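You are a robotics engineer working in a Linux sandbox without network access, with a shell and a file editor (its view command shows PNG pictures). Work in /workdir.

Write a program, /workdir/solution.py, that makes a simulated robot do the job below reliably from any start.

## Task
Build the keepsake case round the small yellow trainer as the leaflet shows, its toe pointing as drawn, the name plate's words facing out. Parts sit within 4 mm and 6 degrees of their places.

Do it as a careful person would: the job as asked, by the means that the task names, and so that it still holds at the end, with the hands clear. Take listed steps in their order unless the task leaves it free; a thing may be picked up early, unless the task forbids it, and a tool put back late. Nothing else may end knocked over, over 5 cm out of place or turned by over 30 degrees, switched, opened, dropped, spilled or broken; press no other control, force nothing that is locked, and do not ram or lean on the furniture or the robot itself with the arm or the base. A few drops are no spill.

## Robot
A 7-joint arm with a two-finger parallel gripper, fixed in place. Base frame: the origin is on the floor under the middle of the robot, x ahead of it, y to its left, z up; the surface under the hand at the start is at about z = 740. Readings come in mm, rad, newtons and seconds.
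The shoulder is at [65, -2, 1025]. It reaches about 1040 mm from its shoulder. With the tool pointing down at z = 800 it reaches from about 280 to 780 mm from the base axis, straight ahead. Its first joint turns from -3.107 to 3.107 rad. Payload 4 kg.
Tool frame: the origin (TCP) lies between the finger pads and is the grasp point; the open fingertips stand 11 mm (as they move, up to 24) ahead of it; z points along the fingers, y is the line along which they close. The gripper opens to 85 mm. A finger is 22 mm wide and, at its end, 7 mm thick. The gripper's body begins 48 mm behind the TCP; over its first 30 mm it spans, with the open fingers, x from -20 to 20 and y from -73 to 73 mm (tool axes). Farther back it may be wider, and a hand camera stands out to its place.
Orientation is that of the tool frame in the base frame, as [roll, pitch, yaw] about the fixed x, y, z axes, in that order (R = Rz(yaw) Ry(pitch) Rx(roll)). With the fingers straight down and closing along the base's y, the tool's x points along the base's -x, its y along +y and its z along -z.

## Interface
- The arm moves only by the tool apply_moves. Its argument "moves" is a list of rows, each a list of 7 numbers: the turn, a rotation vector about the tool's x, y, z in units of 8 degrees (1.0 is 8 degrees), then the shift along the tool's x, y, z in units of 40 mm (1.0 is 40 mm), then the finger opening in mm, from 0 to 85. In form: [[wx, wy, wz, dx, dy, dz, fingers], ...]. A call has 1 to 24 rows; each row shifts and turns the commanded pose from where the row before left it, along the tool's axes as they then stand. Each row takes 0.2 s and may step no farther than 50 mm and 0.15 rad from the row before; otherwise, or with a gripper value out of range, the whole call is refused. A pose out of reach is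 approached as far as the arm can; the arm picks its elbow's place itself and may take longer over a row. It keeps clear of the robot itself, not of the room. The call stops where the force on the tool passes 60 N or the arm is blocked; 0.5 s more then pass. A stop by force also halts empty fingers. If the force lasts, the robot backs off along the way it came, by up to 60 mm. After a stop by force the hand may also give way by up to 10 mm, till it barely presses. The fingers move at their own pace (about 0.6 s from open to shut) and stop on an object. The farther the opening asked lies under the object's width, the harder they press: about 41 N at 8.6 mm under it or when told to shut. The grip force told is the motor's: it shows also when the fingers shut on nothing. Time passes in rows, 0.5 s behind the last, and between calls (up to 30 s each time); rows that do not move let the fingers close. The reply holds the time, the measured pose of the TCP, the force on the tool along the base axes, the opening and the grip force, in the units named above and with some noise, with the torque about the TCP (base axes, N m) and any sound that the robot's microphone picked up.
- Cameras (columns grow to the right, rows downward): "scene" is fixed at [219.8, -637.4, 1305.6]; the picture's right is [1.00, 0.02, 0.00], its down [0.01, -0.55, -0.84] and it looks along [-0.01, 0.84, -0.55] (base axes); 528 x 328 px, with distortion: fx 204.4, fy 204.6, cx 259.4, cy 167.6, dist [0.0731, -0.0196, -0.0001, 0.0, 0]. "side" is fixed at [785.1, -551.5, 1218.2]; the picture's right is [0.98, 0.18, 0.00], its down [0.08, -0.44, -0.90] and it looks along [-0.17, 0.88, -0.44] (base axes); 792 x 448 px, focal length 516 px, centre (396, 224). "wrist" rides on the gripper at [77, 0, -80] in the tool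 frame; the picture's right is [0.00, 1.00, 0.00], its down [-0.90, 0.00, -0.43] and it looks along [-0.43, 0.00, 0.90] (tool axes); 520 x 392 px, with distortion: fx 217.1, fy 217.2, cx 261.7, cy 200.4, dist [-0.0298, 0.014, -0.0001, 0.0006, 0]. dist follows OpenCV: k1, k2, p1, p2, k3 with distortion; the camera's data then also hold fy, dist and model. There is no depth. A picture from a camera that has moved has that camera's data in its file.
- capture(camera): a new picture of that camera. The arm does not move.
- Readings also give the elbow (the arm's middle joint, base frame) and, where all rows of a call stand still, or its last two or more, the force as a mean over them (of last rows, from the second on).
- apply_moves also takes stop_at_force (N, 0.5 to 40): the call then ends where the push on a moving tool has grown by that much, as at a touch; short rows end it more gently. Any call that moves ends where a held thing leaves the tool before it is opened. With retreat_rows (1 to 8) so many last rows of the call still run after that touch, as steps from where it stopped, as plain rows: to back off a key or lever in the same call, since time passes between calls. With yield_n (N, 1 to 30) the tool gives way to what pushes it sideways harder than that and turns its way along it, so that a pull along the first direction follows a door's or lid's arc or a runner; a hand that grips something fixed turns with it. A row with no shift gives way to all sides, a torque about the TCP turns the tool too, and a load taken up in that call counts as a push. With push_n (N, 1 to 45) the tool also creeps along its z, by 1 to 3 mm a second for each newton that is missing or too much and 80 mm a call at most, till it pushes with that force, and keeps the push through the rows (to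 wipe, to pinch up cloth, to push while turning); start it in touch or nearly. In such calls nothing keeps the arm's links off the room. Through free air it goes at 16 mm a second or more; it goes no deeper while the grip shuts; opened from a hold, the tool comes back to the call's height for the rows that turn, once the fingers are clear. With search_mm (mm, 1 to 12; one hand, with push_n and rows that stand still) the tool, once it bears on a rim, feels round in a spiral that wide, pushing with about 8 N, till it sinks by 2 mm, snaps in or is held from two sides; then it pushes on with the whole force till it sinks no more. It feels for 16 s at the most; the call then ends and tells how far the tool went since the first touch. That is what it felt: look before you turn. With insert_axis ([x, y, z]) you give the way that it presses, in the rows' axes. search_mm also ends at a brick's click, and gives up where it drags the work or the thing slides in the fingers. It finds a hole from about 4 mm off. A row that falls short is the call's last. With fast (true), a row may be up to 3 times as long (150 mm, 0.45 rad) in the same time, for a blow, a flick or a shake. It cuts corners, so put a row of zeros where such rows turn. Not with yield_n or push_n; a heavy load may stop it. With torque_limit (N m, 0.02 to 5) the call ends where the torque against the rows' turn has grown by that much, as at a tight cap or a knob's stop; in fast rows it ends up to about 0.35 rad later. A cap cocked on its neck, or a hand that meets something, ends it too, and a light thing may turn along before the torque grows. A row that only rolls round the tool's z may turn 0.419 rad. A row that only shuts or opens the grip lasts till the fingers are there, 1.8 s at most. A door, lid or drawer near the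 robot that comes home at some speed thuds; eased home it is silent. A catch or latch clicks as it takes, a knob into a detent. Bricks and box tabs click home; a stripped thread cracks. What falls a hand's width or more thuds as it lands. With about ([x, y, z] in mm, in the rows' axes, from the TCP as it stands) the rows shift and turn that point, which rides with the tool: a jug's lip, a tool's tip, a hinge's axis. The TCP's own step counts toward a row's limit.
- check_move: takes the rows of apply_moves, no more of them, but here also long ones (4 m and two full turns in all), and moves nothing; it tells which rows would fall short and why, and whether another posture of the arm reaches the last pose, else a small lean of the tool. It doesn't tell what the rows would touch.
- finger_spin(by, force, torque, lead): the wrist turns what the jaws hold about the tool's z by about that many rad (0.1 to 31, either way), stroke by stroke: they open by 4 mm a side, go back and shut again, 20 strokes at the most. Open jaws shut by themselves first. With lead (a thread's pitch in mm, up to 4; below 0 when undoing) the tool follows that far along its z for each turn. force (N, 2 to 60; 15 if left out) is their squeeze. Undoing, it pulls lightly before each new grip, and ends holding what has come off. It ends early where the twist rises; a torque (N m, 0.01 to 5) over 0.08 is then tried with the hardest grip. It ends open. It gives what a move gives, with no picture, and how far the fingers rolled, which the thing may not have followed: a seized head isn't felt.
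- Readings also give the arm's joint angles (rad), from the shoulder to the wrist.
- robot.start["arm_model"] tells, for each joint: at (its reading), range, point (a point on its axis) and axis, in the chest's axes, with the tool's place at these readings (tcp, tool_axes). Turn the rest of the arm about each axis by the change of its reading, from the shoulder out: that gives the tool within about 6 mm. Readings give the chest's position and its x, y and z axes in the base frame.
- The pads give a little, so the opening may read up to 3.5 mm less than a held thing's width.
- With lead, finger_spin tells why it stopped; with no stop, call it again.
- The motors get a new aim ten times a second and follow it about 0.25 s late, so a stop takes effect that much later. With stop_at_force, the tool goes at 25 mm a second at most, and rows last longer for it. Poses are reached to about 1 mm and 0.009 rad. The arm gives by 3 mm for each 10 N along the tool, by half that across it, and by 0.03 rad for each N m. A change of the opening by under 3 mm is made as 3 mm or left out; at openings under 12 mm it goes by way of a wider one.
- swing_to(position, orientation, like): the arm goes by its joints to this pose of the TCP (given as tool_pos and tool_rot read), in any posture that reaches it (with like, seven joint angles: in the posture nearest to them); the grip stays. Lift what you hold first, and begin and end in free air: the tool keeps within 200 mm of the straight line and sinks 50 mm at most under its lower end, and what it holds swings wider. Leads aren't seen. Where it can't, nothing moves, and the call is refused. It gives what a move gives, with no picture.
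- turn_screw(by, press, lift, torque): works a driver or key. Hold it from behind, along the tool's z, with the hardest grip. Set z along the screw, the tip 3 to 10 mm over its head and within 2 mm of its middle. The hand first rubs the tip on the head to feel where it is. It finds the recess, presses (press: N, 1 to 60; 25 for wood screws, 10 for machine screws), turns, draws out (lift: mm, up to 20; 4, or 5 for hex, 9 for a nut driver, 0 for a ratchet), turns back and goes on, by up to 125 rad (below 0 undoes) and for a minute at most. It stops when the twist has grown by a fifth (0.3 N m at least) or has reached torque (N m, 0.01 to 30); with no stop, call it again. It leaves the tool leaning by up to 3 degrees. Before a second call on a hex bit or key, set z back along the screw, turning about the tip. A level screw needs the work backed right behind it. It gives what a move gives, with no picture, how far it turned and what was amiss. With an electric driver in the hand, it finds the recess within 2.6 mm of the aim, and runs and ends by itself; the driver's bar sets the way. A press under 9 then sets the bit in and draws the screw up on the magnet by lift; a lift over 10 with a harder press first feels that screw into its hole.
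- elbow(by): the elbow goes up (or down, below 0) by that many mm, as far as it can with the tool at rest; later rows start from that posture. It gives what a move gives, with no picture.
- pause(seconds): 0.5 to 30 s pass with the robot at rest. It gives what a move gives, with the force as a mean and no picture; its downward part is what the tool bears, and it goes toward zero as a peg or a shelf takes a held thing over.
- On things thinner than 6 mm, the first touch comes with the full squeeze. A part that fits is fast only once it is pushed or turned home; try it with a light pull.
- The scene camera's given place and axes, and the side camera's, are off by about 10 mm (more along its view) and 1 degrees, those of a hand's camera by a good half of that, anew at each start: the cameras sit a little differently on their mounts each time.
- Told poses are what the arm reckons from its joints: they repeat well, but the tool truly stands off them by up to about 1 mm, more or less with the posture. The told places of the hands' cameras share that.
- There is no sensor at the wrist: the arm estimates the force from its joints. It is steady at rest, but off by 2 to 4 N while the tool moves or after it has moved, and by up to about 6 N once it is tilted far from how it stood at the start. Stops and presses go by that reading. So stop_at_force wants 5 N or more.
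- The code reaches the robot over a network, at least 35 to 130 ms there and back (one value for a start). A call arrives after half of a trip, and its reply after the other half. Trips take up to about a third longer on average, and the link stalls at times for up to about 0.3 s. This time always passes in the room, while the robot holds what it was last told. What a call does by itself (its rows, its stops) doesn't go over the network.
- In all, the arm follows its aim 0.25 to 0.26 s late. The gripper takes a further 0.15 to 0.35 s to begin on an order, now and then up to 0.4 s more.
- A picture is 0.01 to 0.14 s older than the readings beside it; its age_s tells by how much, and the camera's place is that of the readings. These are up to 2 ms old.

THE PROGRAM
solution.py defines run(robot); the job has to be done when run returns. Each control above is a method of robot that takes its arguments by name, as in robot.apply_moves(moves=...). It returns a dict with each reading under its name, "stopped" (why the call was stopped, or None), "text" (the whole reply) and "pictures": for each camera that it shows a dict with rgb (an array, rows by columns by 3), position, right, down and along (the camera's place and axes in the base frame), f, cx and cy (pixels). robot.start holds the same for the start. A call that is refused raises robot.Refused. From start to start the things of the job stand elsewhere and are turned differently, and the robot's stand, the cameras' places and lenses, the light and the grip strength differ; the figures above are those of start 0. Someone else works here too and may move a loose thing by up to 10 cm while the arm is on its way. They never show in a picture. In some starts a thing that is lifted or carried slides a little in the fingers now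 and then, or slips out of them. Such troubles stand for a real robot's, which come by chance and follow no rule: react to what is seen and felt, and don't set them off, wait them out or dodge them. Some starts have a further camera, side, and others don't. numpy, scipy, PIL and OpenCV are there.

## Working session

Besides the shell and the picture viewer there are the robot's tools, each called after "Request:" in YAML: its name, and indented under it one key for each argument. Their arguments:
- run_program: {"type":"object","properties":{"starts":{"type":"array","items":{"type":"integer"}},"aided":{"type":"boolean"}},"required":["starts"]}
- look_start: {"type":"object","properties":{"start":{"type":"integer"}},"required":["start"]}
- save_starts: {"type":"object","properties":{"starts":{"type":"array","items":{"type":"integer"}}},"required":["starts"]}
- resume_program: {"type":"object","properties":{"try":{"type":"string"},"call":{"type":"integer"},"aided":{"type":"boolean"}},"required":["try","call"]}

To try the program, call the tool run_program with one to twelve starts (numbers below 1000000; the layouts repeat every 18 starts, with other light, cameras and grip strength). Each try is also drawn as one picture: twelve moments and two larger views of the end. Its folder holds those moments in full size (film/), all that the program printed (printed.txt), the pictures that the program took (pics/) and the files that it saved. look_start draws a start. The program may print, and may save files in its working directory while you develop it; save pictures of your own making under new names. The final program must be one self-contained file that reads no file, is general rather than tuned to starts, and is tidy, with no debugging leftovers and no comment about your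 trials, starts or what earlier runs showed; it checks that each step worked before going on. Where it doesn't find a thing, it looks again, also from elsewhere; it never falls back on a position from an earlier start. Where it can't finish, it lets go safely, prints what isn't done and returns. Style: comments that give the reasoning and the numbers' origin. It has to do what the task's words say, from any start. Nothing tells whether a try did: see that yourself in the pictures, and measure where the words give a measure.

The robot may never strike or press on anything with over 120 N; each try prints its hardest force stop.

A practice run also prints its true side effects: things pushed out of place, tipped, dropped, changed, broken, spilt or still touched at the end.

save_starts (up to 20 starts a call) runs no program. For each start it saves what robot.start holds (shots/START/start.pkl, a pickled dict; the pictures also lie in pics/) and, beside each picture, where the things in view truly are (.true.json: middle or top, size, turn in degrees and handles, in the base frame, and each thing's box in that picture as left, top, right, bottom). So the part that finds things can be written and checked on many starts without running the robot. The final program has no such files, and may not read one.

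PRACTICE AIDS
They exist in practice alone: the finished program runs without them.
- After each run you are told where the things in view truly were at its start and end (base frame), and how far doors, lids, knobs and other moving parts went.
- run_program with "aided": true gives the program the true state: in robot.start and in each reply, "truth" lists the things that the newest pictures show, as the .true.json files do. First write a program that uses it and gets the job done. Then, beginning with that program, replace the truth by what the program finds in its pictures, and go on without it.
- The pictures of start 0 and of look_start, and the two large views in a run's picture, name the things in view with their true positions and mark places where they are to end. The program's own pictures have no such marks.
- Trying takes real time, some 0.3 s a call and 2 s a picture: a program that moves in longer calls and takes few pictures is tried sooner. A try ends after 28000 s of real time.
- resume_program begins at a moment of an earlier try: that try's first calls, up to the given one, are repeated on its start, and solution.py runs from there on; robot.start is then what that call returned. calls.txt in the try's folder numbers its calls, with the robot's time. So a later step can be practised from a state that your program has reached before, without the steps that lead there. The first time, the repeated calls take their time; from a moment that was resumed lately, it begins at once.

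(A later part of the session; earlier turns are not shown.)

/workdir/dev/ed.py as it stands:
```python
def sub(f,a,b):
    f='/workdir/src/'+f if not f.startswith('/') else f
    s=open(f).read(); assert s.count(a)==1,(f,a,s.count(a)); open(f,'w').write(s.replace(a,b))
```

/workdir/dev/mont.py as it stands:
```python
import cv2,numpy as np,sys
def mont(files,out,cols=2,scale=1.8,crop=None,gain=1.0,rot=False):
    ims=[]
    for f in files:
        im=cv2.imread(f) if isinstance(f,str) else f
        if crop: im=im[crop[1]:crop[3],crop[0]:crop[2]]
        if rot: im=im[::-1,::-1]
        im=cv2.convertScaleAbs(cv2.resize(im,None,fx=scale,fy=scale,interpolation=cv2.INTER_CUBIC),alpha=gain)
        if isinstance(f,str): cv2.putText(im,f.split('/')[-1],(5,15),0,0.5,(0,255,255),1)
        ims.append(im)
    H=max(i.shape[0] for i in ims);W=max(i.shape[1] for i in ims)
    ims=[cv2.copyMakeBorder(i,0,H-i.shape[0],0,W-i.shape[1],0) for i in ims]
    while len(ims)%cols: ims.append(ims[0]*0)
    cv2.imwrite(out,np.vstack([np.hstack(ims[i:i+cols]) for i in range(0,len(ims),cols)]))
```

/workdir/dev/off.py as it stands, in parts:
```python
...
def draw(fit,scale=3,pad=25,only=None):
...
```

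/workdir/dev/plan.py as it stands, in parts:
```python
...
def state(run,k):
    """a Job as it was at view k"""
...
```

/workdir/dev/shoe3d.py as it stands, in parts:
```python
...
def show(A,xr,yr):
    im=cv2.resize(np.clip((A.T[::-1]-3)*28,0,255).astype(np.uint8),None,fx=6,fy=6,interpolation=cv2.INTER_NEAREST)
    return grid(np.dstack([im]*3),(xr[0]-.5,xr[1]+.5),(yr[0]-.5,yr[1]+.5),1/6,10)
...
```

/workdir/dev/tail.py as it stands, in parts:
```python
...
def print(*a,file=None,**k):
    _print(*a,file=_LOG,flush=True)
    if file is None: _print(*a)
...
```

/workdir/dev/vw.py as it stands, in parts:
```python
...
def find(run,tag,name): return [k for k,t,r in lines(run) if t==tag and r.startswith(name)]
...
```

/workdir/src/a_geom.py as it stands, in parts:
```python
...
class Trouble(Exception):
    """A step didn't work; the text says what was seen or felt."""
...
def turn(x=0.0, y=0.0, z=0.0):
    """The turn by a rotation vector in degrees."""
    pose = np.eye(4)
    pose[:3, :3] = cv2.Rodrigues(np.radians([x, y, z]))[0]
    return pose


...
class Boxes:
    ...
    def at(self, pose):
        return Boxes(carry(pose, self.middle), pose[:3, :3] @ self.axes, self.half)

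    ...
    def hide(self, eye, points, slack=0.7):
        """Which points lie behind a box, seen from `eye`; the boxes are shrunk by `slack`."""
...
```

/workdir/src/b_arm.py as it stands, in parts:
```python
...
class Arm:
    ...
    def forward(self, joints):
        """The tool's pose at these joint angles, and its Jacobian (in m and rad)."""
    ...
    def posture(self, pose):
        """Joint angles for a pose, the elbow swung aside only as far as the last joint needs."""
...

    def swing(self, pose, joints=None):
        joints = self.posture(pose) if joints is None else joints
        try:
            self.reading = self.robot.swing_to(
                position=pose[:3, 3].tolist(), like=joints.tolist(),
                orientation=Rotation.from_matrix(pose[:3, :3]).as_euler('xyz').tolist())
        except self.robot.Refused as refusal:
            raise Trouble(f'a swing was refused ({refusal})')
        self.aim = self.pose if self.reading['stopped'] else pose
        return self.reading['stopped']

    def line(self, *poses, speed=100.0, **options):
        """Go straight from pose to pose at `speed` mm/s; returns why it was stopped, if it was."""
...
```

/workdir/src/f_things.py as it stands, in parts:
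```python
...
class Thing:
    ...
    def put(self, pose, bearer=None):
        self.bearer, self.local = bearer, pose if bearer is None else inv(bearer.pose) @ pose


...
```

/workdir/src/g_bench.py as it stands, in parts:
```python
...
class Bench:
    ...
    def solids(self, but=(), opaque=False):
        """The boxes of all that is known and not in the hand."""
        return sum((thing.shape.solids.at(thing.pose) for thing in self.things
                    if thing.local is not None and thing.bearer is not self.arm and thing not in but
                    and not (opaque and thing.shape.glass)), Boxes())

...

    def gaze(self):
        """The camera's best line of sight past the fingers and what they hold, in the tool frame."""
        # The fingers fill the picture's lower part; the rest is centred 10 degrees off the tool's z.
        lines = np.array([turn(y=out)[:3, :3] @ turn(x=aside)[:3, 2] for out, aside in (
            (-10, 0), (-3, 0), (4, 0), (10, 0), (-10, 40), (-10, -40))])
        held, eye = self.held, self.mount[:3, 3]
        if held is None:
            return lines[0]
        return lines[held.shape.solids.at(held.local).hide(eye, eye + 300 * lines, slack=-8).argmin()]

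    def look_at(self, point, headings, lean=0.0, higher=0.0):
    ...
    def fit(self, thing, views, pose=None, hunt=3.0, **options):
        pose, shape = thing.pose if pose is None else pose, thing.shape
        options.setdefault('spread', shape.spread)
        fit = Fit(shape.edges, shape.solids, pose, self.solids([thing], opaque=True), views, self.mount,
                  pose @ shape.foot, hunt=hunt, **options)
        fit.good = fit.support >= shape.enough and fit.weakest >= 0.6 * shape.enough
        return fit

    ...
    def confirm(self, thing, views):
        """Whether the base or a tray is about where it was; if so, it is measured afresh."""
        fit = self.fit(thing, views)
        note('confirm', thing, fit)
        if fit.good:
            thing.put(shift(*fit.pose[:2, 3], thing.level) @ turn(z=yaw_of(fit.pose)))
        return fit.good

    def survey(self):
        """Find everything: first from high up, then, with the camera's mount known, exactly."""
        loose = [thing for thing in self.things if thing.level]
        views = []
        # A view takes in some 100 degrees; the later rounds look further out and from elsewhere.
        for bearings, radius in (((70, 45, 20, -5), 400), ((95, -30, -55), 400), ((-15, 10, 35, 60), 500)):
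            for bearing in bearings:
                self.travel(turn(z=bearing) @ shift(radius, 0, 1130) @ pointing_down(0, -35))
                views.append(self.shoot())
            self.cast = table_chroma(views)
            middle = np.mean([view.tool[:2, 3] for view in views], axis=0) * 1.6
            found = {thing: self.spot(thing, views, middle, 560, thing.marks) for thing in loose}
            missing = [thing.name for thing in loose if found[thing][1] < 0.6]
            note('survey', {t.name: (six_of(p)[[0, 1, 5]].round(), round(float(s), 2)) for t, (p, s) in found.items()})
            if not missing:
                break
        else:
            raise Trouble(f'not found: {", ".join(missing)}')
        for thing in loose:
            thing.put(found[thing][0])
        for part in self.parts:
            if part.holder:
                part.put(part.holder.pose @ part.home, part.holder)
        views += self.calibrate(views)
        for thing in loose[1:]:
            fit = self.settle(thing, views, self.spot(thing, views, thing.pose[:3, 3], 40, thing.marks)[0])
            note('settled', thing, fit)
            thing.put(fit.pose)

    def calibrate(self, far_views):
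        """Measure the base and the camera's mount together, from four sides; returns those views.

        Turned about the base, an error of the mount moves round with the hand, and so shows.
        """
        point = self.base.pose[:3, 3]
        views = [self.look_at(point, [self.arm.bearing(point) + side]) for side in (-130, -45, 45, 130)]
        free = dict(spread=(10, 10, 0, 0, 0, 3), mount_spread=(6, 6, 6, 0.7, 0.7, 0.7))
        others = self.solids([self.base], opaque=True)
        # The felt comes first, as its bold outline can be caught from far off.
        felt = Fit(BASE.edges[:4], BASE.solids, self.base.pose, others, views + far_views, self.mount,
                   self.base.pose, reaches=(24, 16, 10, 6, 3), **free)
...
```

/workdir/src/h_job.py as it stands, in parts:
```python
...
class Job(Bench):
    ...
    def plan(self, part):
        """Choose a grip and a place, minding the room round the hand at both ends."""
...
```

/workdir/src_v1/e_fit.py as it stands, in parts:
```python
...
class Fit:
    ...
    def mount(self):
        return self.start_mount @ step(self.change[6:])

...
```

```bash
cd /workdir && cat dev/tail.py dev/vw.py dev/plan.py dev/lg.sh dev/mk.sh dev/slides.py dev/ed.py; ls runs; ls runs/* | head -40
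```

```text
# ---- development tail (never in the final program)
import pickle as _pk, time as _time
np.set_printoptions(precision=2, suppress=True, linewidth=220)
_D = dict(job=None, views=[], truth={}, seen={})
_NAMES = {'base':'oak case base','rack':'pane rack','board':'case lid board','leaflet':'leaflet','back wall':'case back wall','left post':'grooved post','right post':'grooved post','trainer':'small yellow trainer','left pane':'short pane','right pane':'short pane','long pane':'long pane','name plate':'name plate','lid':'oak case lid'}
_CENTRE = {'base':(0,-10.6,-9.5),'rack':(0,0,4.5),'board':(0,0,3.5),'leaflet':(0,96,132),'back wall':(0,0,-57.5),'left post':(0,0,-57.5),'right post':(0,0,-57.5),'trainer':(-.75,-.85,36.5),'left pane':(0,0,-50),'right pane':(0,0,-50),'long pane':(0,0,-50),'name plate':(0,0,-15),'lid':(0,0,-18)}
_LOG=open('log.txt','w')
def _log(*a): print(*a,file=_LOG,flush=True)
def _err(thing, pose):
    L=[t for t in _D.get('last_truth') or [] if t['name']==_NAMES[thing.name]]
    if not L: return ''
    c=carry(pose,_CENTRE[thing.name]); t=min(L,key=lambda t:np.linalg.norm(c-t['centre']))
    e=(t['centre']-c)@pose[:3,:3]; per=90 if 'post' in thing.name or thing.name in('rack','board') else 180
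    return ' TRUE-EST[%.1f %.1f %.1f yaw %.1f tilt %s]'%(*e,(t['yaw']-yaw_of(pose)+per/2)%per-per/2,t['tilt'])
def note(tag,*a):
    job=_D['job']; out=[]; thing=None
    for x in a:
        if isinstance(x,Thing): thing=x; out.append(x.name)
        elif isinstance(x,Fit): out.append('{sup %.2f/%.2f n%d d %s ±%s%s}'%(x.support,x.weakest,len(x.hits),np.round(x.change[:6],1),np.round(x.doubt[:6],1),_err(thing,x.pose) if thing and tag!='gripped' or thing and x is a[-1] else ''))
        elif isinstance(x,float): out.append('%.1f'%x)
        else: out.append(str(x))
    if thing is not None and tag in('in hand','gripped'): out.append('believed'+_err(thing,thing.pose))
    (print if tag in('SLID','slipped') else id if 0 else (lambda *a:0))(tag,*out)
    _log('%6.1f v%d %s:'%(job.arm.reading.get('clock',0),len(_D['views'])-1,tag),*out)
class _Spy:
    def __init__(s,r): s._r=r; s.start=r.start; s.Refused=r.Refused
    def __getattr__(s,n):
        f=getattr(s._r,n)
        def call(**k):
            r=f(**k)
            if r.get('stopped') or r.get('sound'): _log('   [%s] %.1f stopped=%s sound=%s F=%s gap=%s'%(n,r.get('clock',0),r.get('stopped'),r.get('sound'),r.get('wrist_force'),r.get('finger_gap')))
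            if n=='capture':
                _D['last_truth']=r.get('truth'); _D['pic']=r['pictures']
                job=_D['job']; held=job.held
                _D['views'].append(dict(pic=r['pictures'],tool=job.arm.pose,gap=job.arm.gap,truth=r.get('truth'),mount=job.mount,held=held and (held.name,held.local),things={t.name:t.pose for t in job.things if t.local is not None},clock=job.arm.reading.get('clock')))
                for t in r.get('truth') or []:
                    L=_D['seen'].setdefault(t['name'],[])
                    if not any(np.linalg.norm(np.subtract(t['centre'],u['centre']))<3 for u in L):
                        if len(L)>=(2 if t['name'] in('grooved post','short pane') else 1) and not(held and _NAMES[held.name]==t['name']): _log('   TRUTH NEW',t['name'],t['centre'],t['yaw'],t['tilt'],'was',L[-1]['centre'],L[-1]['yaw'])
                        L.append(t)
            return r
        return call
import builtins; _print=builtins.print
def print(*a,file=None,**k):
    _print(*a,file=_LOG,flush=True)
    if file is None: _print(*a)
_init=Bench.__init__
def _init2(self,robot): _D['job']=self; _init(self,robot)
Bench.__init__=_init2
_run=run
def run(robot):
    t=_time.process_time()
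    try: _run(_Spy(robot))
    finally:
        print('cpu %.0f'%(_time.process_time()-t)); _pk.dump(_D['views'],open('views.pkl','wb'))
exec(open('/workdir/dev/off.py').read())
import re
_t=open('/workdir/dev/tail.py').read()
exec(_t[_t.index('_NAMES'):_t.index('_LOG=')])
def views(run):
    L=pickle.load(open(f'/workdir/runs/{run}/views.pkl','rb')); out=[]
    for d in L:
        v=View(d['pic']['wrist'],d['tool'],d['gap']); v.d=d; out.append(v)
    return out
def lines(run):
    f=f'/workdir/runs/{run}/log.txt'
    if not os.path.exists(f): f=f'/workdir/runs/{run}/printed.txt'
    out=[]
    for l in open(f):
        m=re.match(r'\s*([\d.]+) v(\d+) ([^:]+): (.*)',l)
        if m: out.append((int(m[2]),m[3],m[4]))
    return out
def find(run,tag,name): return [k for k,t,r in lines(run) if t==tag and r.startswith(name)]
def terr(v,name,pose):
    L=[t for t in v.d['truth'] or [] if t['name']==_NAMES[name]]
    if not L: return np.full(5,np.nan)
    c=carry(pose,_CENTRE[name]); t=min(L,key=lambda t:np.linalg.norm(c-t['centre']))
    per=90 if 'post' in name or name in('rack','board') else 180
    return np.r_[(t['centre']-c)@pose[:3,:3],(t['yaw']-yaw_of(pose)+per/2)%per-per/2,t['tilt']]
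SH={t.name:t.shape for g in kit() for t in g}
def others(v,name):
    h=v.d['held'] and v.d['held'][0]
    return sum((SH[n].solids.at(p) for n,p in v.d['things'].items() if n not in(name,h) and not SH[n].glass),Boxes())
exec(open('/workdir/dev/vw.py').read())
def note(*a): pass
class Fake:
    def __init__(s,k): s.start=pickle.load(open(f'/workdir/shots/{k}/start.pkl','rb'))
def setup(k):
    T=truth(k); j=Job(Fake(k)); j.base.put(T['base']); j.rack.put(T['rack']); j.board.put(T['board'])
    if os.path.exists(f'/workdir/runs/013_start{k}'):
        run=f'013_start{k}'; j.leaflet.put(views(run)[find(run,'located','back wall')[0]].d['things']['leaflet'])
    elif 'leaflet' in T:
        L=T['leaflet']; L=L if abs(wrap(yaw_of(L)+45))<90 else L@turn(z=180); j.leaflet.put(L@shift(y=-96))
    for p in j.parts:
        if p.holder: p.put(p.holder.pose@p.home,p.holder)
    j.parts[3].put(T['shoe']); j.parts[8].put(T['lid']); return j
def state(run,k):
    """a Job as it was at view k"""
    n=int(run.split('start')[1]); V=views(run); v=V[k]; j=Job(Fake(n%18)); j.mount=v.d['mount']; a=j.arm
    a.reading=dict(a.reading,tool_pos=v.tool[:3,3],tool_rot=Rotation.from_matrix(v.tool[:3,:3]).as_euler('xyz'),finger_gap=v.d['gap']); a.reading['joint angles']=a.posture(v.tool); a.aim=v.tool
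    T=v.d['things']
    for t in j.things:
        if t.name in T: t.put(T[t.name])
    for p in j.parts:
        if v.d['held'] and v.d['held'][0]==p.name:
            p.put(p.pose,a); p.grip=min(p.grips,key=lambda g:np.abs(g.pose@p.local-np.eye(4)).sum())
        elif any(np.linalg.norm((j.base.pose@q-p.pose)[:3,3])<5 for q in p.places): p.put(p.pose,j.base)
        elif p.holder: p.put(p.pose,p.holder)
    j.cast=table_chroma(V[:4]); return j,V
#!/bin/bash
# lg.sh run pattern [n]
grep -E "$2" /workdir/runs/$1/log.txt | sed -e 's/±\[[^]]*\]//g' -e 's/  */ /g' -e 's/TRUE-EST/E/g' -e 's/\[ /[/g' | cut -c1-${4:-210} | head -${3:-60}
#!/bin/bash
cd /workdir; cat src/[a-z]_*.py dev/tail.py > solution.py; python3 -m py_compile solution.py && wc -l solution.py
exec(open('/workdir/dev/vw.py').read())
for run in sys.argv[1:]:
    run=os.path.basename(run); V=views(run); g=None
    for k,t,r in lines(run):
        if t not in('gripped','in hand'): continue
        name=V[k].d['held'][0]; e=terr(V[k],name,V[k].d['things'][name])
        if t=='gripped': g=e; continue
        d=e-g
        if np.abs(d[:3]).max()>1.9 or abs(d[3])>1.5 or abs(d[4])>1: print(run,k,name,'change',d.round(1),'|',re.search(r'\[.*?\]',r)[0])
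def sub(f,a,b):
    f='/workdir/src/'+f if not f.startswith('/') else f
    s=open(f).read(); assert s.count(a)==1,(f,a,s.count(a)); open(f,'w').write(s.replace(a,b))
002_start1
003_start1
004_start1
005_start1
006_start1
007_start1
008_start1
009_start11
009_start13
009_start2
009_start5
009_start8
009_start9
010_start1
011_start1
012_start1
013_start0
013_start10
013_start11
013_start12
013_start2
013_start3
013_start4
013_start5
013_start6
013_start7
013_start8
013_start9
014_start18
014_start20
014_start21
014_start22
014_start25
014_start26
014_start28
014_start31
014_start32
014_start33
014_start34
014_start35
runs/002_start1:
calls.txt
film
film.png
leaf_all.png
leaf_b0.png
leaf_b1.png
leaf_t0.png
leaf_t1.png
leaf_t2.png
leaf_t3.png
pics
printed.txt
solution.py

runs/003_start1:
base_l.png
base_r.png
base_slot.png
base_top.png
calls.txt
film
film.png
lid.png
log.pkl
pics
plate.png
post_top0.png
post_top1.png
posts_front.png
posts_side.png
printed.txt
rack_back.png
rack_front.png
rack_top.png
shoe.png
solution.py
wall_end.png
wall_top0.png
wall_top1.png
```

View /workdir/start0/pics/000_side.png

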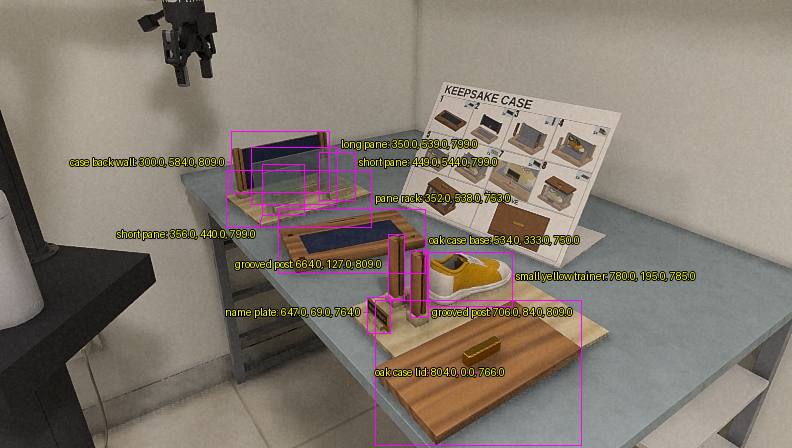

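```bash
cd /workdir && grep -h "refused" runs/014*/log.txt | cut -c1-330 | sort | uniq -c | head -5; echo; grep -h "brass" runs/014*/log.txt | cut -c1-100 | head -30; echo; grep -h "twins: back wall" runs/014*/log.txt | cut -d: -f2 | tr '\n' ';'; echo; grep -h "confirm: base" runs/014*/log.txt | sed -e 's/.*sup \([0-9.]*\)\/\([0-9.]*\) n\([0-9]*\).*TRUE-EST\(.*\)/\1 \2 \3 \4/' | sort -n | head -40 | cut -c1-80
```

```text
     11 Trouble with the right post: a swing was refused (it found no way there; nothing moved).
      4 Trouble with the trainer: a swing was refused (it found no way there; nothing moved).

 510.3 v44 brass: -1.0 0.2 [   0.02 -186.28  246.87]
 500.6 v45 brass: -1.0 0.2 [  -0.66 -179.23  250.67]
 734.0 v53 brass: -1.0 0.2 [   0.74 -194.17  272.49]
 467.9 v44 brass: -1.0 0.2 [   0.41 -188.12  269.47]
 732.8 v49 brass: -1.0 1.0 [   0.12 -216.14  239.88]
 753.9 v51 brass: -1.0 1.0 [  -0.17 -214.21  239.48]
 774.8 v53 brass: -1.0 1.0 [  -1.02 -231.21  225.73]
 795.4 v55 brass: -1.0 1.0 [  -0.78 -229.5   227.07]
 661.3 v62 brass: -1.0 0.2 [   0.79 -194.73  302.57]
 466.0 v44 brass: -1.0 0.2 [  -0.18 -180.15  262.09]
 495.2 v47 brass: -1.0 0.2 [  -0.5  -181.4   257.41]
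 667.2 v54 brass: -1.0 0.7 [   1.99 -189.37  246.29]
 689.3 v56 brass: -1.0 0.7 [   4.58 -183.91  248.33]
 737.3 v61 brass: -1.0 0.7 [  -2.42 -191.73  243.03]
 785.1 v66 brass: -1.0 0.7 [  -0.2  -193.53  242.17]

 back wall [0.92, 0.7]; back wall [0.91, 0.66]; back wall [0.92, 0.67]; back wall [0.92, 0.68]; back wall [0.91, 0.67]; back wall [0.92, 0.7]; back wall [0.86, 0.63]; back wall [0.93, 0.72]; back wall [0.92, 0.7]; back wall [0.91, 0.67]; back wall [0.93, 0.71]; back wall [0.95, 0.71];
0.00 0.00 0 [-0.7 -0.8 -0.5 yaw -0.1 tilt 0]}
0.00 0.00 0 [-55.4 -2.1 -0.5 yaw 0.4 tilt 0]}
0.00 0.00 0 [-55.4 -2.1 -0.5 yaw 0.4 tilt 0]}
0.00 0.00 0 [-55.4 -2.1 -0.5 yaw 0.4 tilt 0]}
0.00 0.00 0 [-55.4 -2.1 -0.5 yaw 0.4 tilt 0]}
0.00 0.00 0 [-55.4 -2.1 -0.5 yaw 0.4 tilt 0]}
0.00 0.00 0 [5.7 1.5 -0.5 yaw -0.2 tilt 0]}
0.00 0.00 24 [-25.3 1.4 -0.5 yaw 0.3 tilt 0]}
0.00 0.00 24 [-25.3 1.4 -0.5 yaw 0.3 tilt 0]}
0.00 0.00 24 [-25.3 1.4 -0.5 yaw 0.3 tilt 0]}
0.00 0.00 26 [-55.4 -2.1 -0.5 yaw 0.4 tilt 0]}
0.02 0.02 50 [-25.3 1.4 -0.5 yaw 0.3 tilt 0]}
0.04 0.04 24 [-25.4 0.2 -0.5 yaw 0.1 tilt 0]}
0.08 0.08 24 [-25.4 0.7 -0.5 yaw 0.3 tilt 0]}
0.54 0.50 26 [-1.2 1.6 -0.6 yaw -0.3 tilt 0]}
0.58 0.58 26 [5.7 1.5 -0.3 yaw -0.2 tilt 0]}
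0.60 0.51 63 [0.8 -0.2 -0.2 yaw -0.1 tilt 0]}
0.70 0.57 77 [0.7 0.2 -0.4 yaw -0.2 tilt 0]}
0.78 0.60 138 [1.9 0.4 -0.7 yaw 0.3 tilt 0]}
0.79 0.62 140 [1.2 0.9 -0.6 yaw -0.0 tilt 0]}
0.80 0.59 138 [1.3 0.2 -0.4 yaw 0.0 tilt 0]}
0.80 0.62 139 [1.3 0.2 -0.7 yaw -0.1 tilt 0]}
0.80 0.75 91 [1.0 0.8 -0.5 yaw -0.3 tilt 0]}
0.80 0.76 138 [1.9 0.1 -0.6 yaw 0.2 tilt 0]}
0.81 0.65 139 [2.1 0.7 -0.5 yaw 0.4 tilt 0]}
0.81 0.67 138 [2.4 0.4 -0.6 yaw 0.3 tilt 0]}
0.82 0.78 200 [1.5 0.6 -0.6 yaw -0.4 tilt 0]}
0.82 0.79 176 [1.2 1.5 -0.8 yaw -0.4 tilt 0]}
0.83 0.73 152 [0.3 1.8 0.4 yaw -0.5 tilt 0]}
0.83 0.74 151 [0.4 1.7 0.5 yaw -0.4 tilt 0]}
0.83 0.82 174 [-0.7 0.8 -0.7 yaw -0.2 tilt 0]}
0.83 0.83 83 [0.7 1.5 -0.4 yaw -0.3 tilt 0]}
0.84 0.61 138 [1.2 0.2 -0.6 yaw -0.2 tilt 0]}
0.84 0.70 115 [0.6 -1.4 -0.6 yaw -0.0 tilt 0]}
0.84 0.70 139 [1.2 0.3 -0.6 yaw 0.2 tilt 0]}
0.84 0.71 140 [1.2 0.8 -0.7 yaw -0.2 tilt 0]}
0.84 0.72 138 [1.6 0.4 -0.7 yaw 0.4 tilt 0]}
0.84 0.73 152 [0.3 1.9 0.2 yaw -0.4 tilt 0]}
0.84 0.73 153 [0.5 1.6 0.4 yaw -0.5 tilt 0]}
0.84 0.75 187 [1.7 1.1 -0.3 yaw -0.4 tilt 0]}
```

```bash
cd /workdir && for r in runs/013_* runs/014_*; do f=$r/log.txt; [ -f $f ] || f=$r/printed.txt; grep -h "TRUTH NEW" $f | grep -E "base|rack|board|leaflet|trainer|lid" | head -4 | sed "s|^|$(basename $r)|" | cut -c1-170; done | head -70; cat dev/off.py
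```

```text
013_start0   TRUTH NEW small yellow trainer [539.0, 324.0, 797.0] -149.0 0 was [538.0, 324.0, 810.0] -149.0
013_start11   TRUTH NEW small yellow trainer [329.0, 265.0, 797.0] 45.0 0 was [329.0, 265.0, 808.0] 45.0
013_start11   TRUTH NEW oak case lid [329.0, 266.0, 870.0] -134.0 0 was [329.0, 266.0, 893.0] -134.0
013_start12   TRUTH NEW small yellow trainer [493.0, 309.0, 797.0] 49.0 0 was [491.0, 309.0, 808.0] 49.0
013_start12   TRUTH NEW oak case lid [493.0, 308.0, 870.0] 48.0 0 was [493.0, 309.0, 892.0] 48.0
013_start2   TRUTH NEW oak case base [588.0, 333.0, 750.0] 56.0 0 was [589.0, 336.0, 750.0] 56.0
013_start4   TRUTH NEW oak case base [557.0, 376.0, 750.0] 54.0 0 was [568.0, 385.0, 750.0] 44.0
013_start4   TRUTH NEW small yellow trainer [547.0, 383.0, 797.0] 55.0 0 was [548.0, 382.0, 810.0] 54.0
013_start5   TRUTH NEW small yellow trainer [469.0, 336.0, 797.0] 147.0 0 was [468.0, 336.0, 809.0] 147.0
013_start5   TRUTH NEW oak case lid [469.0, 335.0, 870.0] -33.0 0 was [469.0, 334.0, 892.0] -33.0
013_start7   TRUTH NEW oak case base [590.0, 327.0, 750.0] -133.0 0 was [597.0, 330.0, 750.0] -135.0
013_start7   TRUTH NEW small yellow trainer [598.0, 320.0, 797.0] -132.0 0 was [598.0, 320.0, 808.0] -132.0
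013_start8   TRUTH NEW oak case base [596.0, 277.0, 750.0] 74.0 0 was [607.0, 282.0, 750.0] 70.0
013_start9   TRUTH NEW small yellow trainer [638.0, 68.0, 785.0] 52.0 0 was [643.0, 98.0, 785.0] 52.0
013_start9   TRUTH NEW small yellow trainer [441.0, 266.0, 797.0] -133.0 0 was [440.0, 266.0, 808.0] -133.0
013_start9   TRUTH NEW oak case lid [442.0, 267.0, 870.0] 48.0 0 was [443.0, 267.0, 893.0] 48.0
014_start18   TRUTH NEW oak case base [521.0, 323.0, 750.0] -148.0 0 was [534.0, 333.0, 750.0] -147.0
014_start18   TRUTH NEW small yellow trainer [526.0, 316.0, 797.0] -149.0 0 was [527.0, 315.0, 829.0] -148.0
014_start18   TRUTH NEW oak case lid [527.0, 315.0, 870.0] -148.0 0 was [526.0, 314.0, 892.0] -148.0
014_start20   TRUTH NEW oak case base [556.0, 314.0, 750.0] 63.0 0 was [589.0, 336.0, 750.0] 56.0
014_start21   TRUTH NEW oak case base [587.0, 325.0, 750.0] -117.0 0 was [609.0, 335.0, 750.0] -133.0
014_start21   TRUTH NEW small yellow trainer [596.0, 322.0, 797.0] -118.0 0 was [596.0, 322.0, 829.0] -117.0
014_start22   TRUTH NEW oak case base [538.0, 362.0, 750.0] 63.0 0 was [568.0, 385.0, 750.0] 44.0
014_start25   TRUTH NEW small yellow trainer [606.0, 325.0, 797.0] -113.0 0 was [605.0, 325.0, 828.0] -113.0
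014_start25   TRUTH NEW oak case lid [606.0, 325.0, 870.0] 67.0 0 was [605.0, 325.0, 891.0] 67.0
014_start26   TRUTH NEW oak case base [573.0, 263.0, 750.0] 70.0 0 was [607.0, 282.0, 750.0] 70.0
014_start26   TRUTH NEW small yellow trainer [564.0, 267.0, 797.0] 70.0 0 was [564.0, 266.0, 829.0] 70.0
014_start28   TRUTH NEW small yellow trainer [721.0, 184.0, 785.0] 49.0 0 was [702.0, 208.0, 785.0] 48.0
014_start28   TRUTH NEW small yellow trainer [520.0, 292.0, 797.0] -152.0 0 was [520.0, 292.0, 829.0] -152.0
014_start31   TRUTH NEW small yellow trainer [473.0, 413.0, 797.0] -47.0 0 was [472.0, 413.0, 828.0] -47.0
014_start31   TRUTH NEW small yellow trainer [470.0, 411.0, 797.0] -51.0 0 was [468.0, 410.0, 829.0] -51.0
014_start33   TRUTH NEW small yellow trainer [424.0, 322.0, 797.0] -113.0 0 was [422.0, 322.0, 828.0] -113.0
014_start33   TRUTH NEW oak case lid [425.0, 330.0, 875.0] -114.0 2 was [425.0, 328.0, 892.0] -114.0
014_start34   TRUTH NEW small yellow trainer [538.0, 239.0, 797.0] -100.0 0 was [536.0, 239.0, 828.0] -100.0
014_start35   TRUTH NEW small yellow trainer [432.0, 223.0, 797.0] -138.0 0 was [433.0, 222.0, 828.0] -138.0
import sys,pickle,glob,os,numpy as np,cv2,time
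sys.path.insert(0,'/workdir'); sys.path.insert(0,'/workdir/dev')
np.set_printoptions(precision=2,suppress=True,linewidth=200)
exec(''.join(open(f).read() for f in sorted(glob.glob('/workdir/src/[a-z]_*.py'))))
from mont import mont
def pose_of(r):
    p=shift(*r['tool_pos']); p[:3,:3]=Rotation.from_euler('xyz',r['tool_rot']).as_matrix(); return p
def load(run):
    log=pickle.load(open(f'/workdir/runs/{run}/log.pkl','rb')); V={}; truth={}
    for k,r in log.items():
        if 'wrist' not in r['pictures']: continue
        V[k]=View(r['pictures']['wrist'],pose_of(r['last']),r['last']['finger_gap']); V[k].truth=r.get('truth')
    return V
import json
def truth(s):
    T={}
    for f in glob.glob(f'/workdir/shots/{s}/**/*.true.json',recursive=True):
        d=json.load(open(f)); d=d if isinstance(d,list) else d.get('things',d)
        for t in d:
            L=T.setdefault(t['name'],[])
            if not any(u['centre']==t['centre'] for u in L): L.append(t)
    out={}
    P=lambda t,z: shift(t['centre'][0],t['centre'][1],z)@turn(z=t['yaw'])
    out['base']=P(T['oak case base'][0],760)@shift(y=10.6)
    out['wall']=P(T['case back wall'][0],867); out['rack']=out['wall']@shift(0,-70,-118)
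    out['plate']=P(T['name plate'][0],779); out['board']=out['plate']@shift(75,128,-30)
    out['shoe']=P(T['small yellow trainer'][0],749); out['lid']=P(T['oak case lid'][0],T['oak case lid'][0]['centre'][2]+18)
    out['posts']=[P(t,867) for t in T['grooved post']]; out['shorts']=[P(t,849) for t in T['short pane']]; out['long']=P(T['long pane'][0],849)
    if 'leaflet' in T: out['leaflet']=P(T['leaflet'][0],740)
    return out
def draw(fit,scale=3,pad=25,only=None):
    ims=[]
    for i,tr in enumerate(fit.traces(1.5)):
        if only is not None and i not in only or len(tr.points)<3: continue
        off,there=tr.nearest(fit.LEAST); lo=np.maximum(tr.pixels.min(0)-pad,0).astype(int); hi=(tr.pixels.max(0)+pad).astype(int)
        im=cv2.convertScaleAbs(cv2.resize(tr.view.rgb[lo[1]:hi[1],lo[0]:hi[0],::-1],None,fx=scale,fy=scale,interpolation=cv2.INTER_CUBIC),alpha=1.25)
        for p,o,t in zip(tr.pixels,off,there):
            q=((p-lo+.5)*scale-.5).round().astype(int); cv2.circle(im,tuple(int(x) for x in q),1,(0,255,0) if t and abs(o)<.8 else (0,0,255),-1)
        ims.append(im)
    return ims
def calib(V,T,keys=('cal','survey'),M=None,oth=Boxes()):
    vs=[v for k,v in V.items() if k.startswith(keys)]; M=M0 if M is None else M
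    f=Fit(BASE.edges[:4],BASE.solids,T,oth,vs,M,T,(10,10,0,0,0,3),reaches=(24,16,10,6,3),mount_spread=(6,6,6,.7,.7,.7))
    f=Fit(BASE.edges,BASE.solids,f.pose,oth,vs,f.mount,f.pose,(10,10,0,0,0,3),mount_spread=(6,6,6,.7,.7,.7))
    return f,vs
_s=pickle.load(open('/workdir/shots/1/start.pkl','rb')); M0=told_mount(_s['pictures']['wrist'],pose_of(_s))
```

```bash
cd /workdir && rm -rf src_v2 && cp -r src src_v2 && cat > /tmp/e1.py <<'EOF'
exec(open('/workdir/dev/ed.py').read())
sub('b_arm.py','''    def swing(self, pose, joints=None):
        joints = self.posture(pose) if joints is None else joints
        try:''','''    def swing(self, pose, joints, halvings=3):
        """Go by the joints. A swing that is refused is halved, and an eighth of it is as good as straight."""
        try:''')
sub('b_arm.py','''        except self.robot.Refused as refusal:
            raise Trouble(f'a swing was refused ({refusal})')
''','''        except self.robot.Refused:
            note('refused', halvings, joints, self.reading['joint angles'])
            if not halvings:
                return self.line(pose)
            halfway = (joints + self.reading['joint angles']) / 2
            return (self.swing(self.forward(halfway)[0], halfway, halvings - 1)
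                    or self.swing(pose, joints, halvings - 1))
''')
sub('g_bench.py','''    def gaze(self):
        """The camera's best line of sight past the fingers and what they hold, in the tool frame."""
        # The fingers fill the picture's lower part; the rest is centred 10 degrees off the tool's z.
        lines = np.array([turn(y=out)[:3, :3] @ turn(x=aside)[:3, 2] for out, aside in (
            (-10, 0), (-3, 0), (4, 0), (10, 0), (-10, 40), (-10, -40))])
        held, eye = self.held, self.mount[:3, 3]
        if held is None:
            return lines[0]
        return lines[held.shape.solids.at(held.local).hide(eye, eye + 300 * lines, slack=-8).argmin()]
''','''    def gaze(self):
        """The camera's best line of sight past the fingers and what they hold, in the tool frame."""
        # The fingers fill the picture's lower part; the rest is centred 10 degrees off the tool's z.
        lines = np.array([turn(y=out)[:3, 2] for out in (-10, -3, 4, 10)])
        held, eye = self.held, self.mount[:3, 3]
        if held is None:
            return lines[0]
        return lines[held.shape.solids.at(held.local).hide(eye, eye + 300 * lines, slack=-8).argmin()]
''')
sub('g_bench.py','''            note('settled', thing, fit)
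            thing.put(fit.pose)
''','''            note('settled', thing, fit)
            thing.put(fit.pose)
        for tray in (self.rack, self.board):
            self.turn_right_way(tray, views)

    def turn_right_way(self, tray, views):
        """A tray's outline fits both ways round; the right one is that in which its parts show."""
        poses, shown = [tray.pose, tray.pose @ turn(z=180)], []
        for pose in poses:
            tray.put(pose)
            shown.append(sum(self.fit(part, views).support for part in self.parts if part.bearer is tray))
        note('right way', tray.name, np.array(shown))
        tray.put(poses[np.argmax(shown)])
''')
EOF
python3 /tmp/e1.py && cat > /tmp/t1.py <<'EOF'
exec(open('/workdir/dev/plan.py').read())
def note(*a): print(*a,end=' | ')
for run in sorted(os.listdir('/workdir/runs')):
    if not run.startswith('014'): continue
    k=find(run,'settled','lid')[0]; j,V=state(run,k+1); print(run,end=' ')
    t=time.time()
    for tray in (j.rack,j.board): j.turn_right_way(tray,V[:k+1])
    print(round(time.time()-t,1))
EOF
python3 /tmp/t1.py
```

```text
014_start18 right way rack [3.03 2.17] | right way board [2.71 0.82] | 3.0
014_start20 right way rack [2.47 1.51] | right way board [2.5  0.71] | 3.8
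014_start21 right way rack [2.8  1.67] | right way board [2.58 0.85] | 2.6
014_start22 right way rack [2.68 1.73] | right way board [2.47 0.52] | 3.3
014_start25 right way rack [3.02 1.96] | right way board [2.61 0.81] | 2.8
014_start26 right way rack [2.96 1.85] | right way board [2.59 0.78] | 2.8
014_start28 right way rack [2.45 1.68] | right way board [2.42 0.94] | 2.7
014_start31 right way rack [3.07 1.88] | right way board [2.72 0.58] | 2.5
014_start32 right way rack [3.04 1.61] | right way board [0.78 2.76] | 2.5
014_start33 right way rack [2.93 1.88] | right way board [2.66 0.74] | 3.6
014_start34 right way rack [3.07 2.06] | right way board [2.61 0.91] | 2.8
014_start35 right way rack [2.78 1.64] | right way board [2.7  0.61] | 2.6
```

```bash
cd /workdir && cat > /tmp/t2.py <<'EOF'
exec(open('/workdir/dev/plan.py').read())
for run in sorted(os.listdir('/workdir/runs')):
    if not run.startswith('014'): continue
    out=[]
    for name,prev in (('left pane','trainer'),('right pane','left pane'),('long pane','right pane')):
        ks=find(run,'placed',name); kp=find(run,'placed',prev)
        if not ks: continue
        r=[]
        for k in (ks[0],kp[-1]):
            j,V=state(run,k); p=[q for q in j.parts if q.name==name][0]; p.put(j.base.pose@p.places[0],j.base)
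            j.confirm(j.base,[V[k]])
            f=j.fit(p,[V[k]],spread=(1,.4,1.5,0,0,0),hunt=0); r.append(f)
        out.append('%s %.2f/%.2f n%d %s neg %.2f/%.2f'%(name[:2],r[0].support,r[0].weakest,len(r[0].hits),r[0].change[:3].round(1),r[1].support,r[1].weakest))
    print(run[9:],' | '.join(out))
EOF
python3 /tmp/t2.py
```

```text
18 le 0.52/0.52 n66 [0.  0.7 0.3] neg 0.12/0.12 | ri 0.72/0.72 n72 [ 0.   0.1 -0.3] neg 0.18/0.18 | lo 0.82/0.82 n72 [ 0.  -0.2  0.4] neg 0.12/0.12
20 
21 le 0.40/0.40 n65 [ 0.   0.3 -0.1] neg 0.15/0.15 | ri 0.54/0.54 n72 [ 0.  -0.2 -0. ] neg 0.00/0.00 | lo 0.72/0.72 n64 [-0.  -0.4  0.3] neg 0.33/0.33
22 
25 le 0.71/0.71 n65 [-0.   0.5 -0.2] neg 0.15/0.15 | ri 0.79/0.79 n72 [-0.  -0.3 -0.3] neg 0.12/0.12 | lo 0.71/0.71 n69 [-0.  -0.3  0.8] neg 0.20/0.19
26 le 0.59/0.59 n66 [0.  0.3 0.5] neg 0.21/0.21 | ri 0.53/0.53 n72 [-0.  -0.6  0.2] neg 0.08/0.08 | lo 0.79/0.79 n72 [ 0.   0.  -0.1] neg 0.24/0.24
28 le 0.48/0.48 n66 [0.  0.5 0.4] neg 0.26/0.26
31 le 0.69/0.69 n65 [ 0.   0.5 -0.5] neg 0.19/0.19
32 
33 le 0.46/0.46 n65 [-0.   0.6  0.2] neg 0.28/0.28 | ri 0.49/0.49 n72 [ 0.  -0.1 -0.1] neg 0.12/0.12 | lo 0.77/0.77 n64 [-0.  -0.5  0.5] neg 0.08/0.08
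34 le 0.55/0.55 n65 [-0.   0.4 -0.3] neg 0.14/0.14 | ri 0.65/0.65 n72 [-0.  -0.4 -0.6] neg 0.26/0.26 | lo 0.65/0.65 n65 [-0.  -0.2  0.3] neg 0.14/0.14
35 le 0.46/0.46 n65 [0.  0.6 0.1] neg 0.11/0.11
```

```bash
cd /workdir && cat > /tmp/t3.py <<'EOF'
exec(open('/workdir/dev/plan.py').read())
ims=[]
for run,name in (('014_start21','left pane'),('014_start33','left pane'),('014_start33','right pane'),('014_start21','long pane')):
    k=find(run,'placed',name)[0]
    j,V=state(run,k); p=[q for q in j.parts if q.name==name][0]; p.put(j.base.pose@p.places[0],j.base)
    j.confirm(j.base,[V[k]])
    f=j.fit(p,[V[k]],spread=(1,.4,1.5,0,0,0),hunt=0); ims+=draw(f,scale=3 if 'long' not in name else 2)
mont(ims,'/tmp/m.png',4,1)
EOF
python3 /tmp/t3.py
```

```text
(no output)
```

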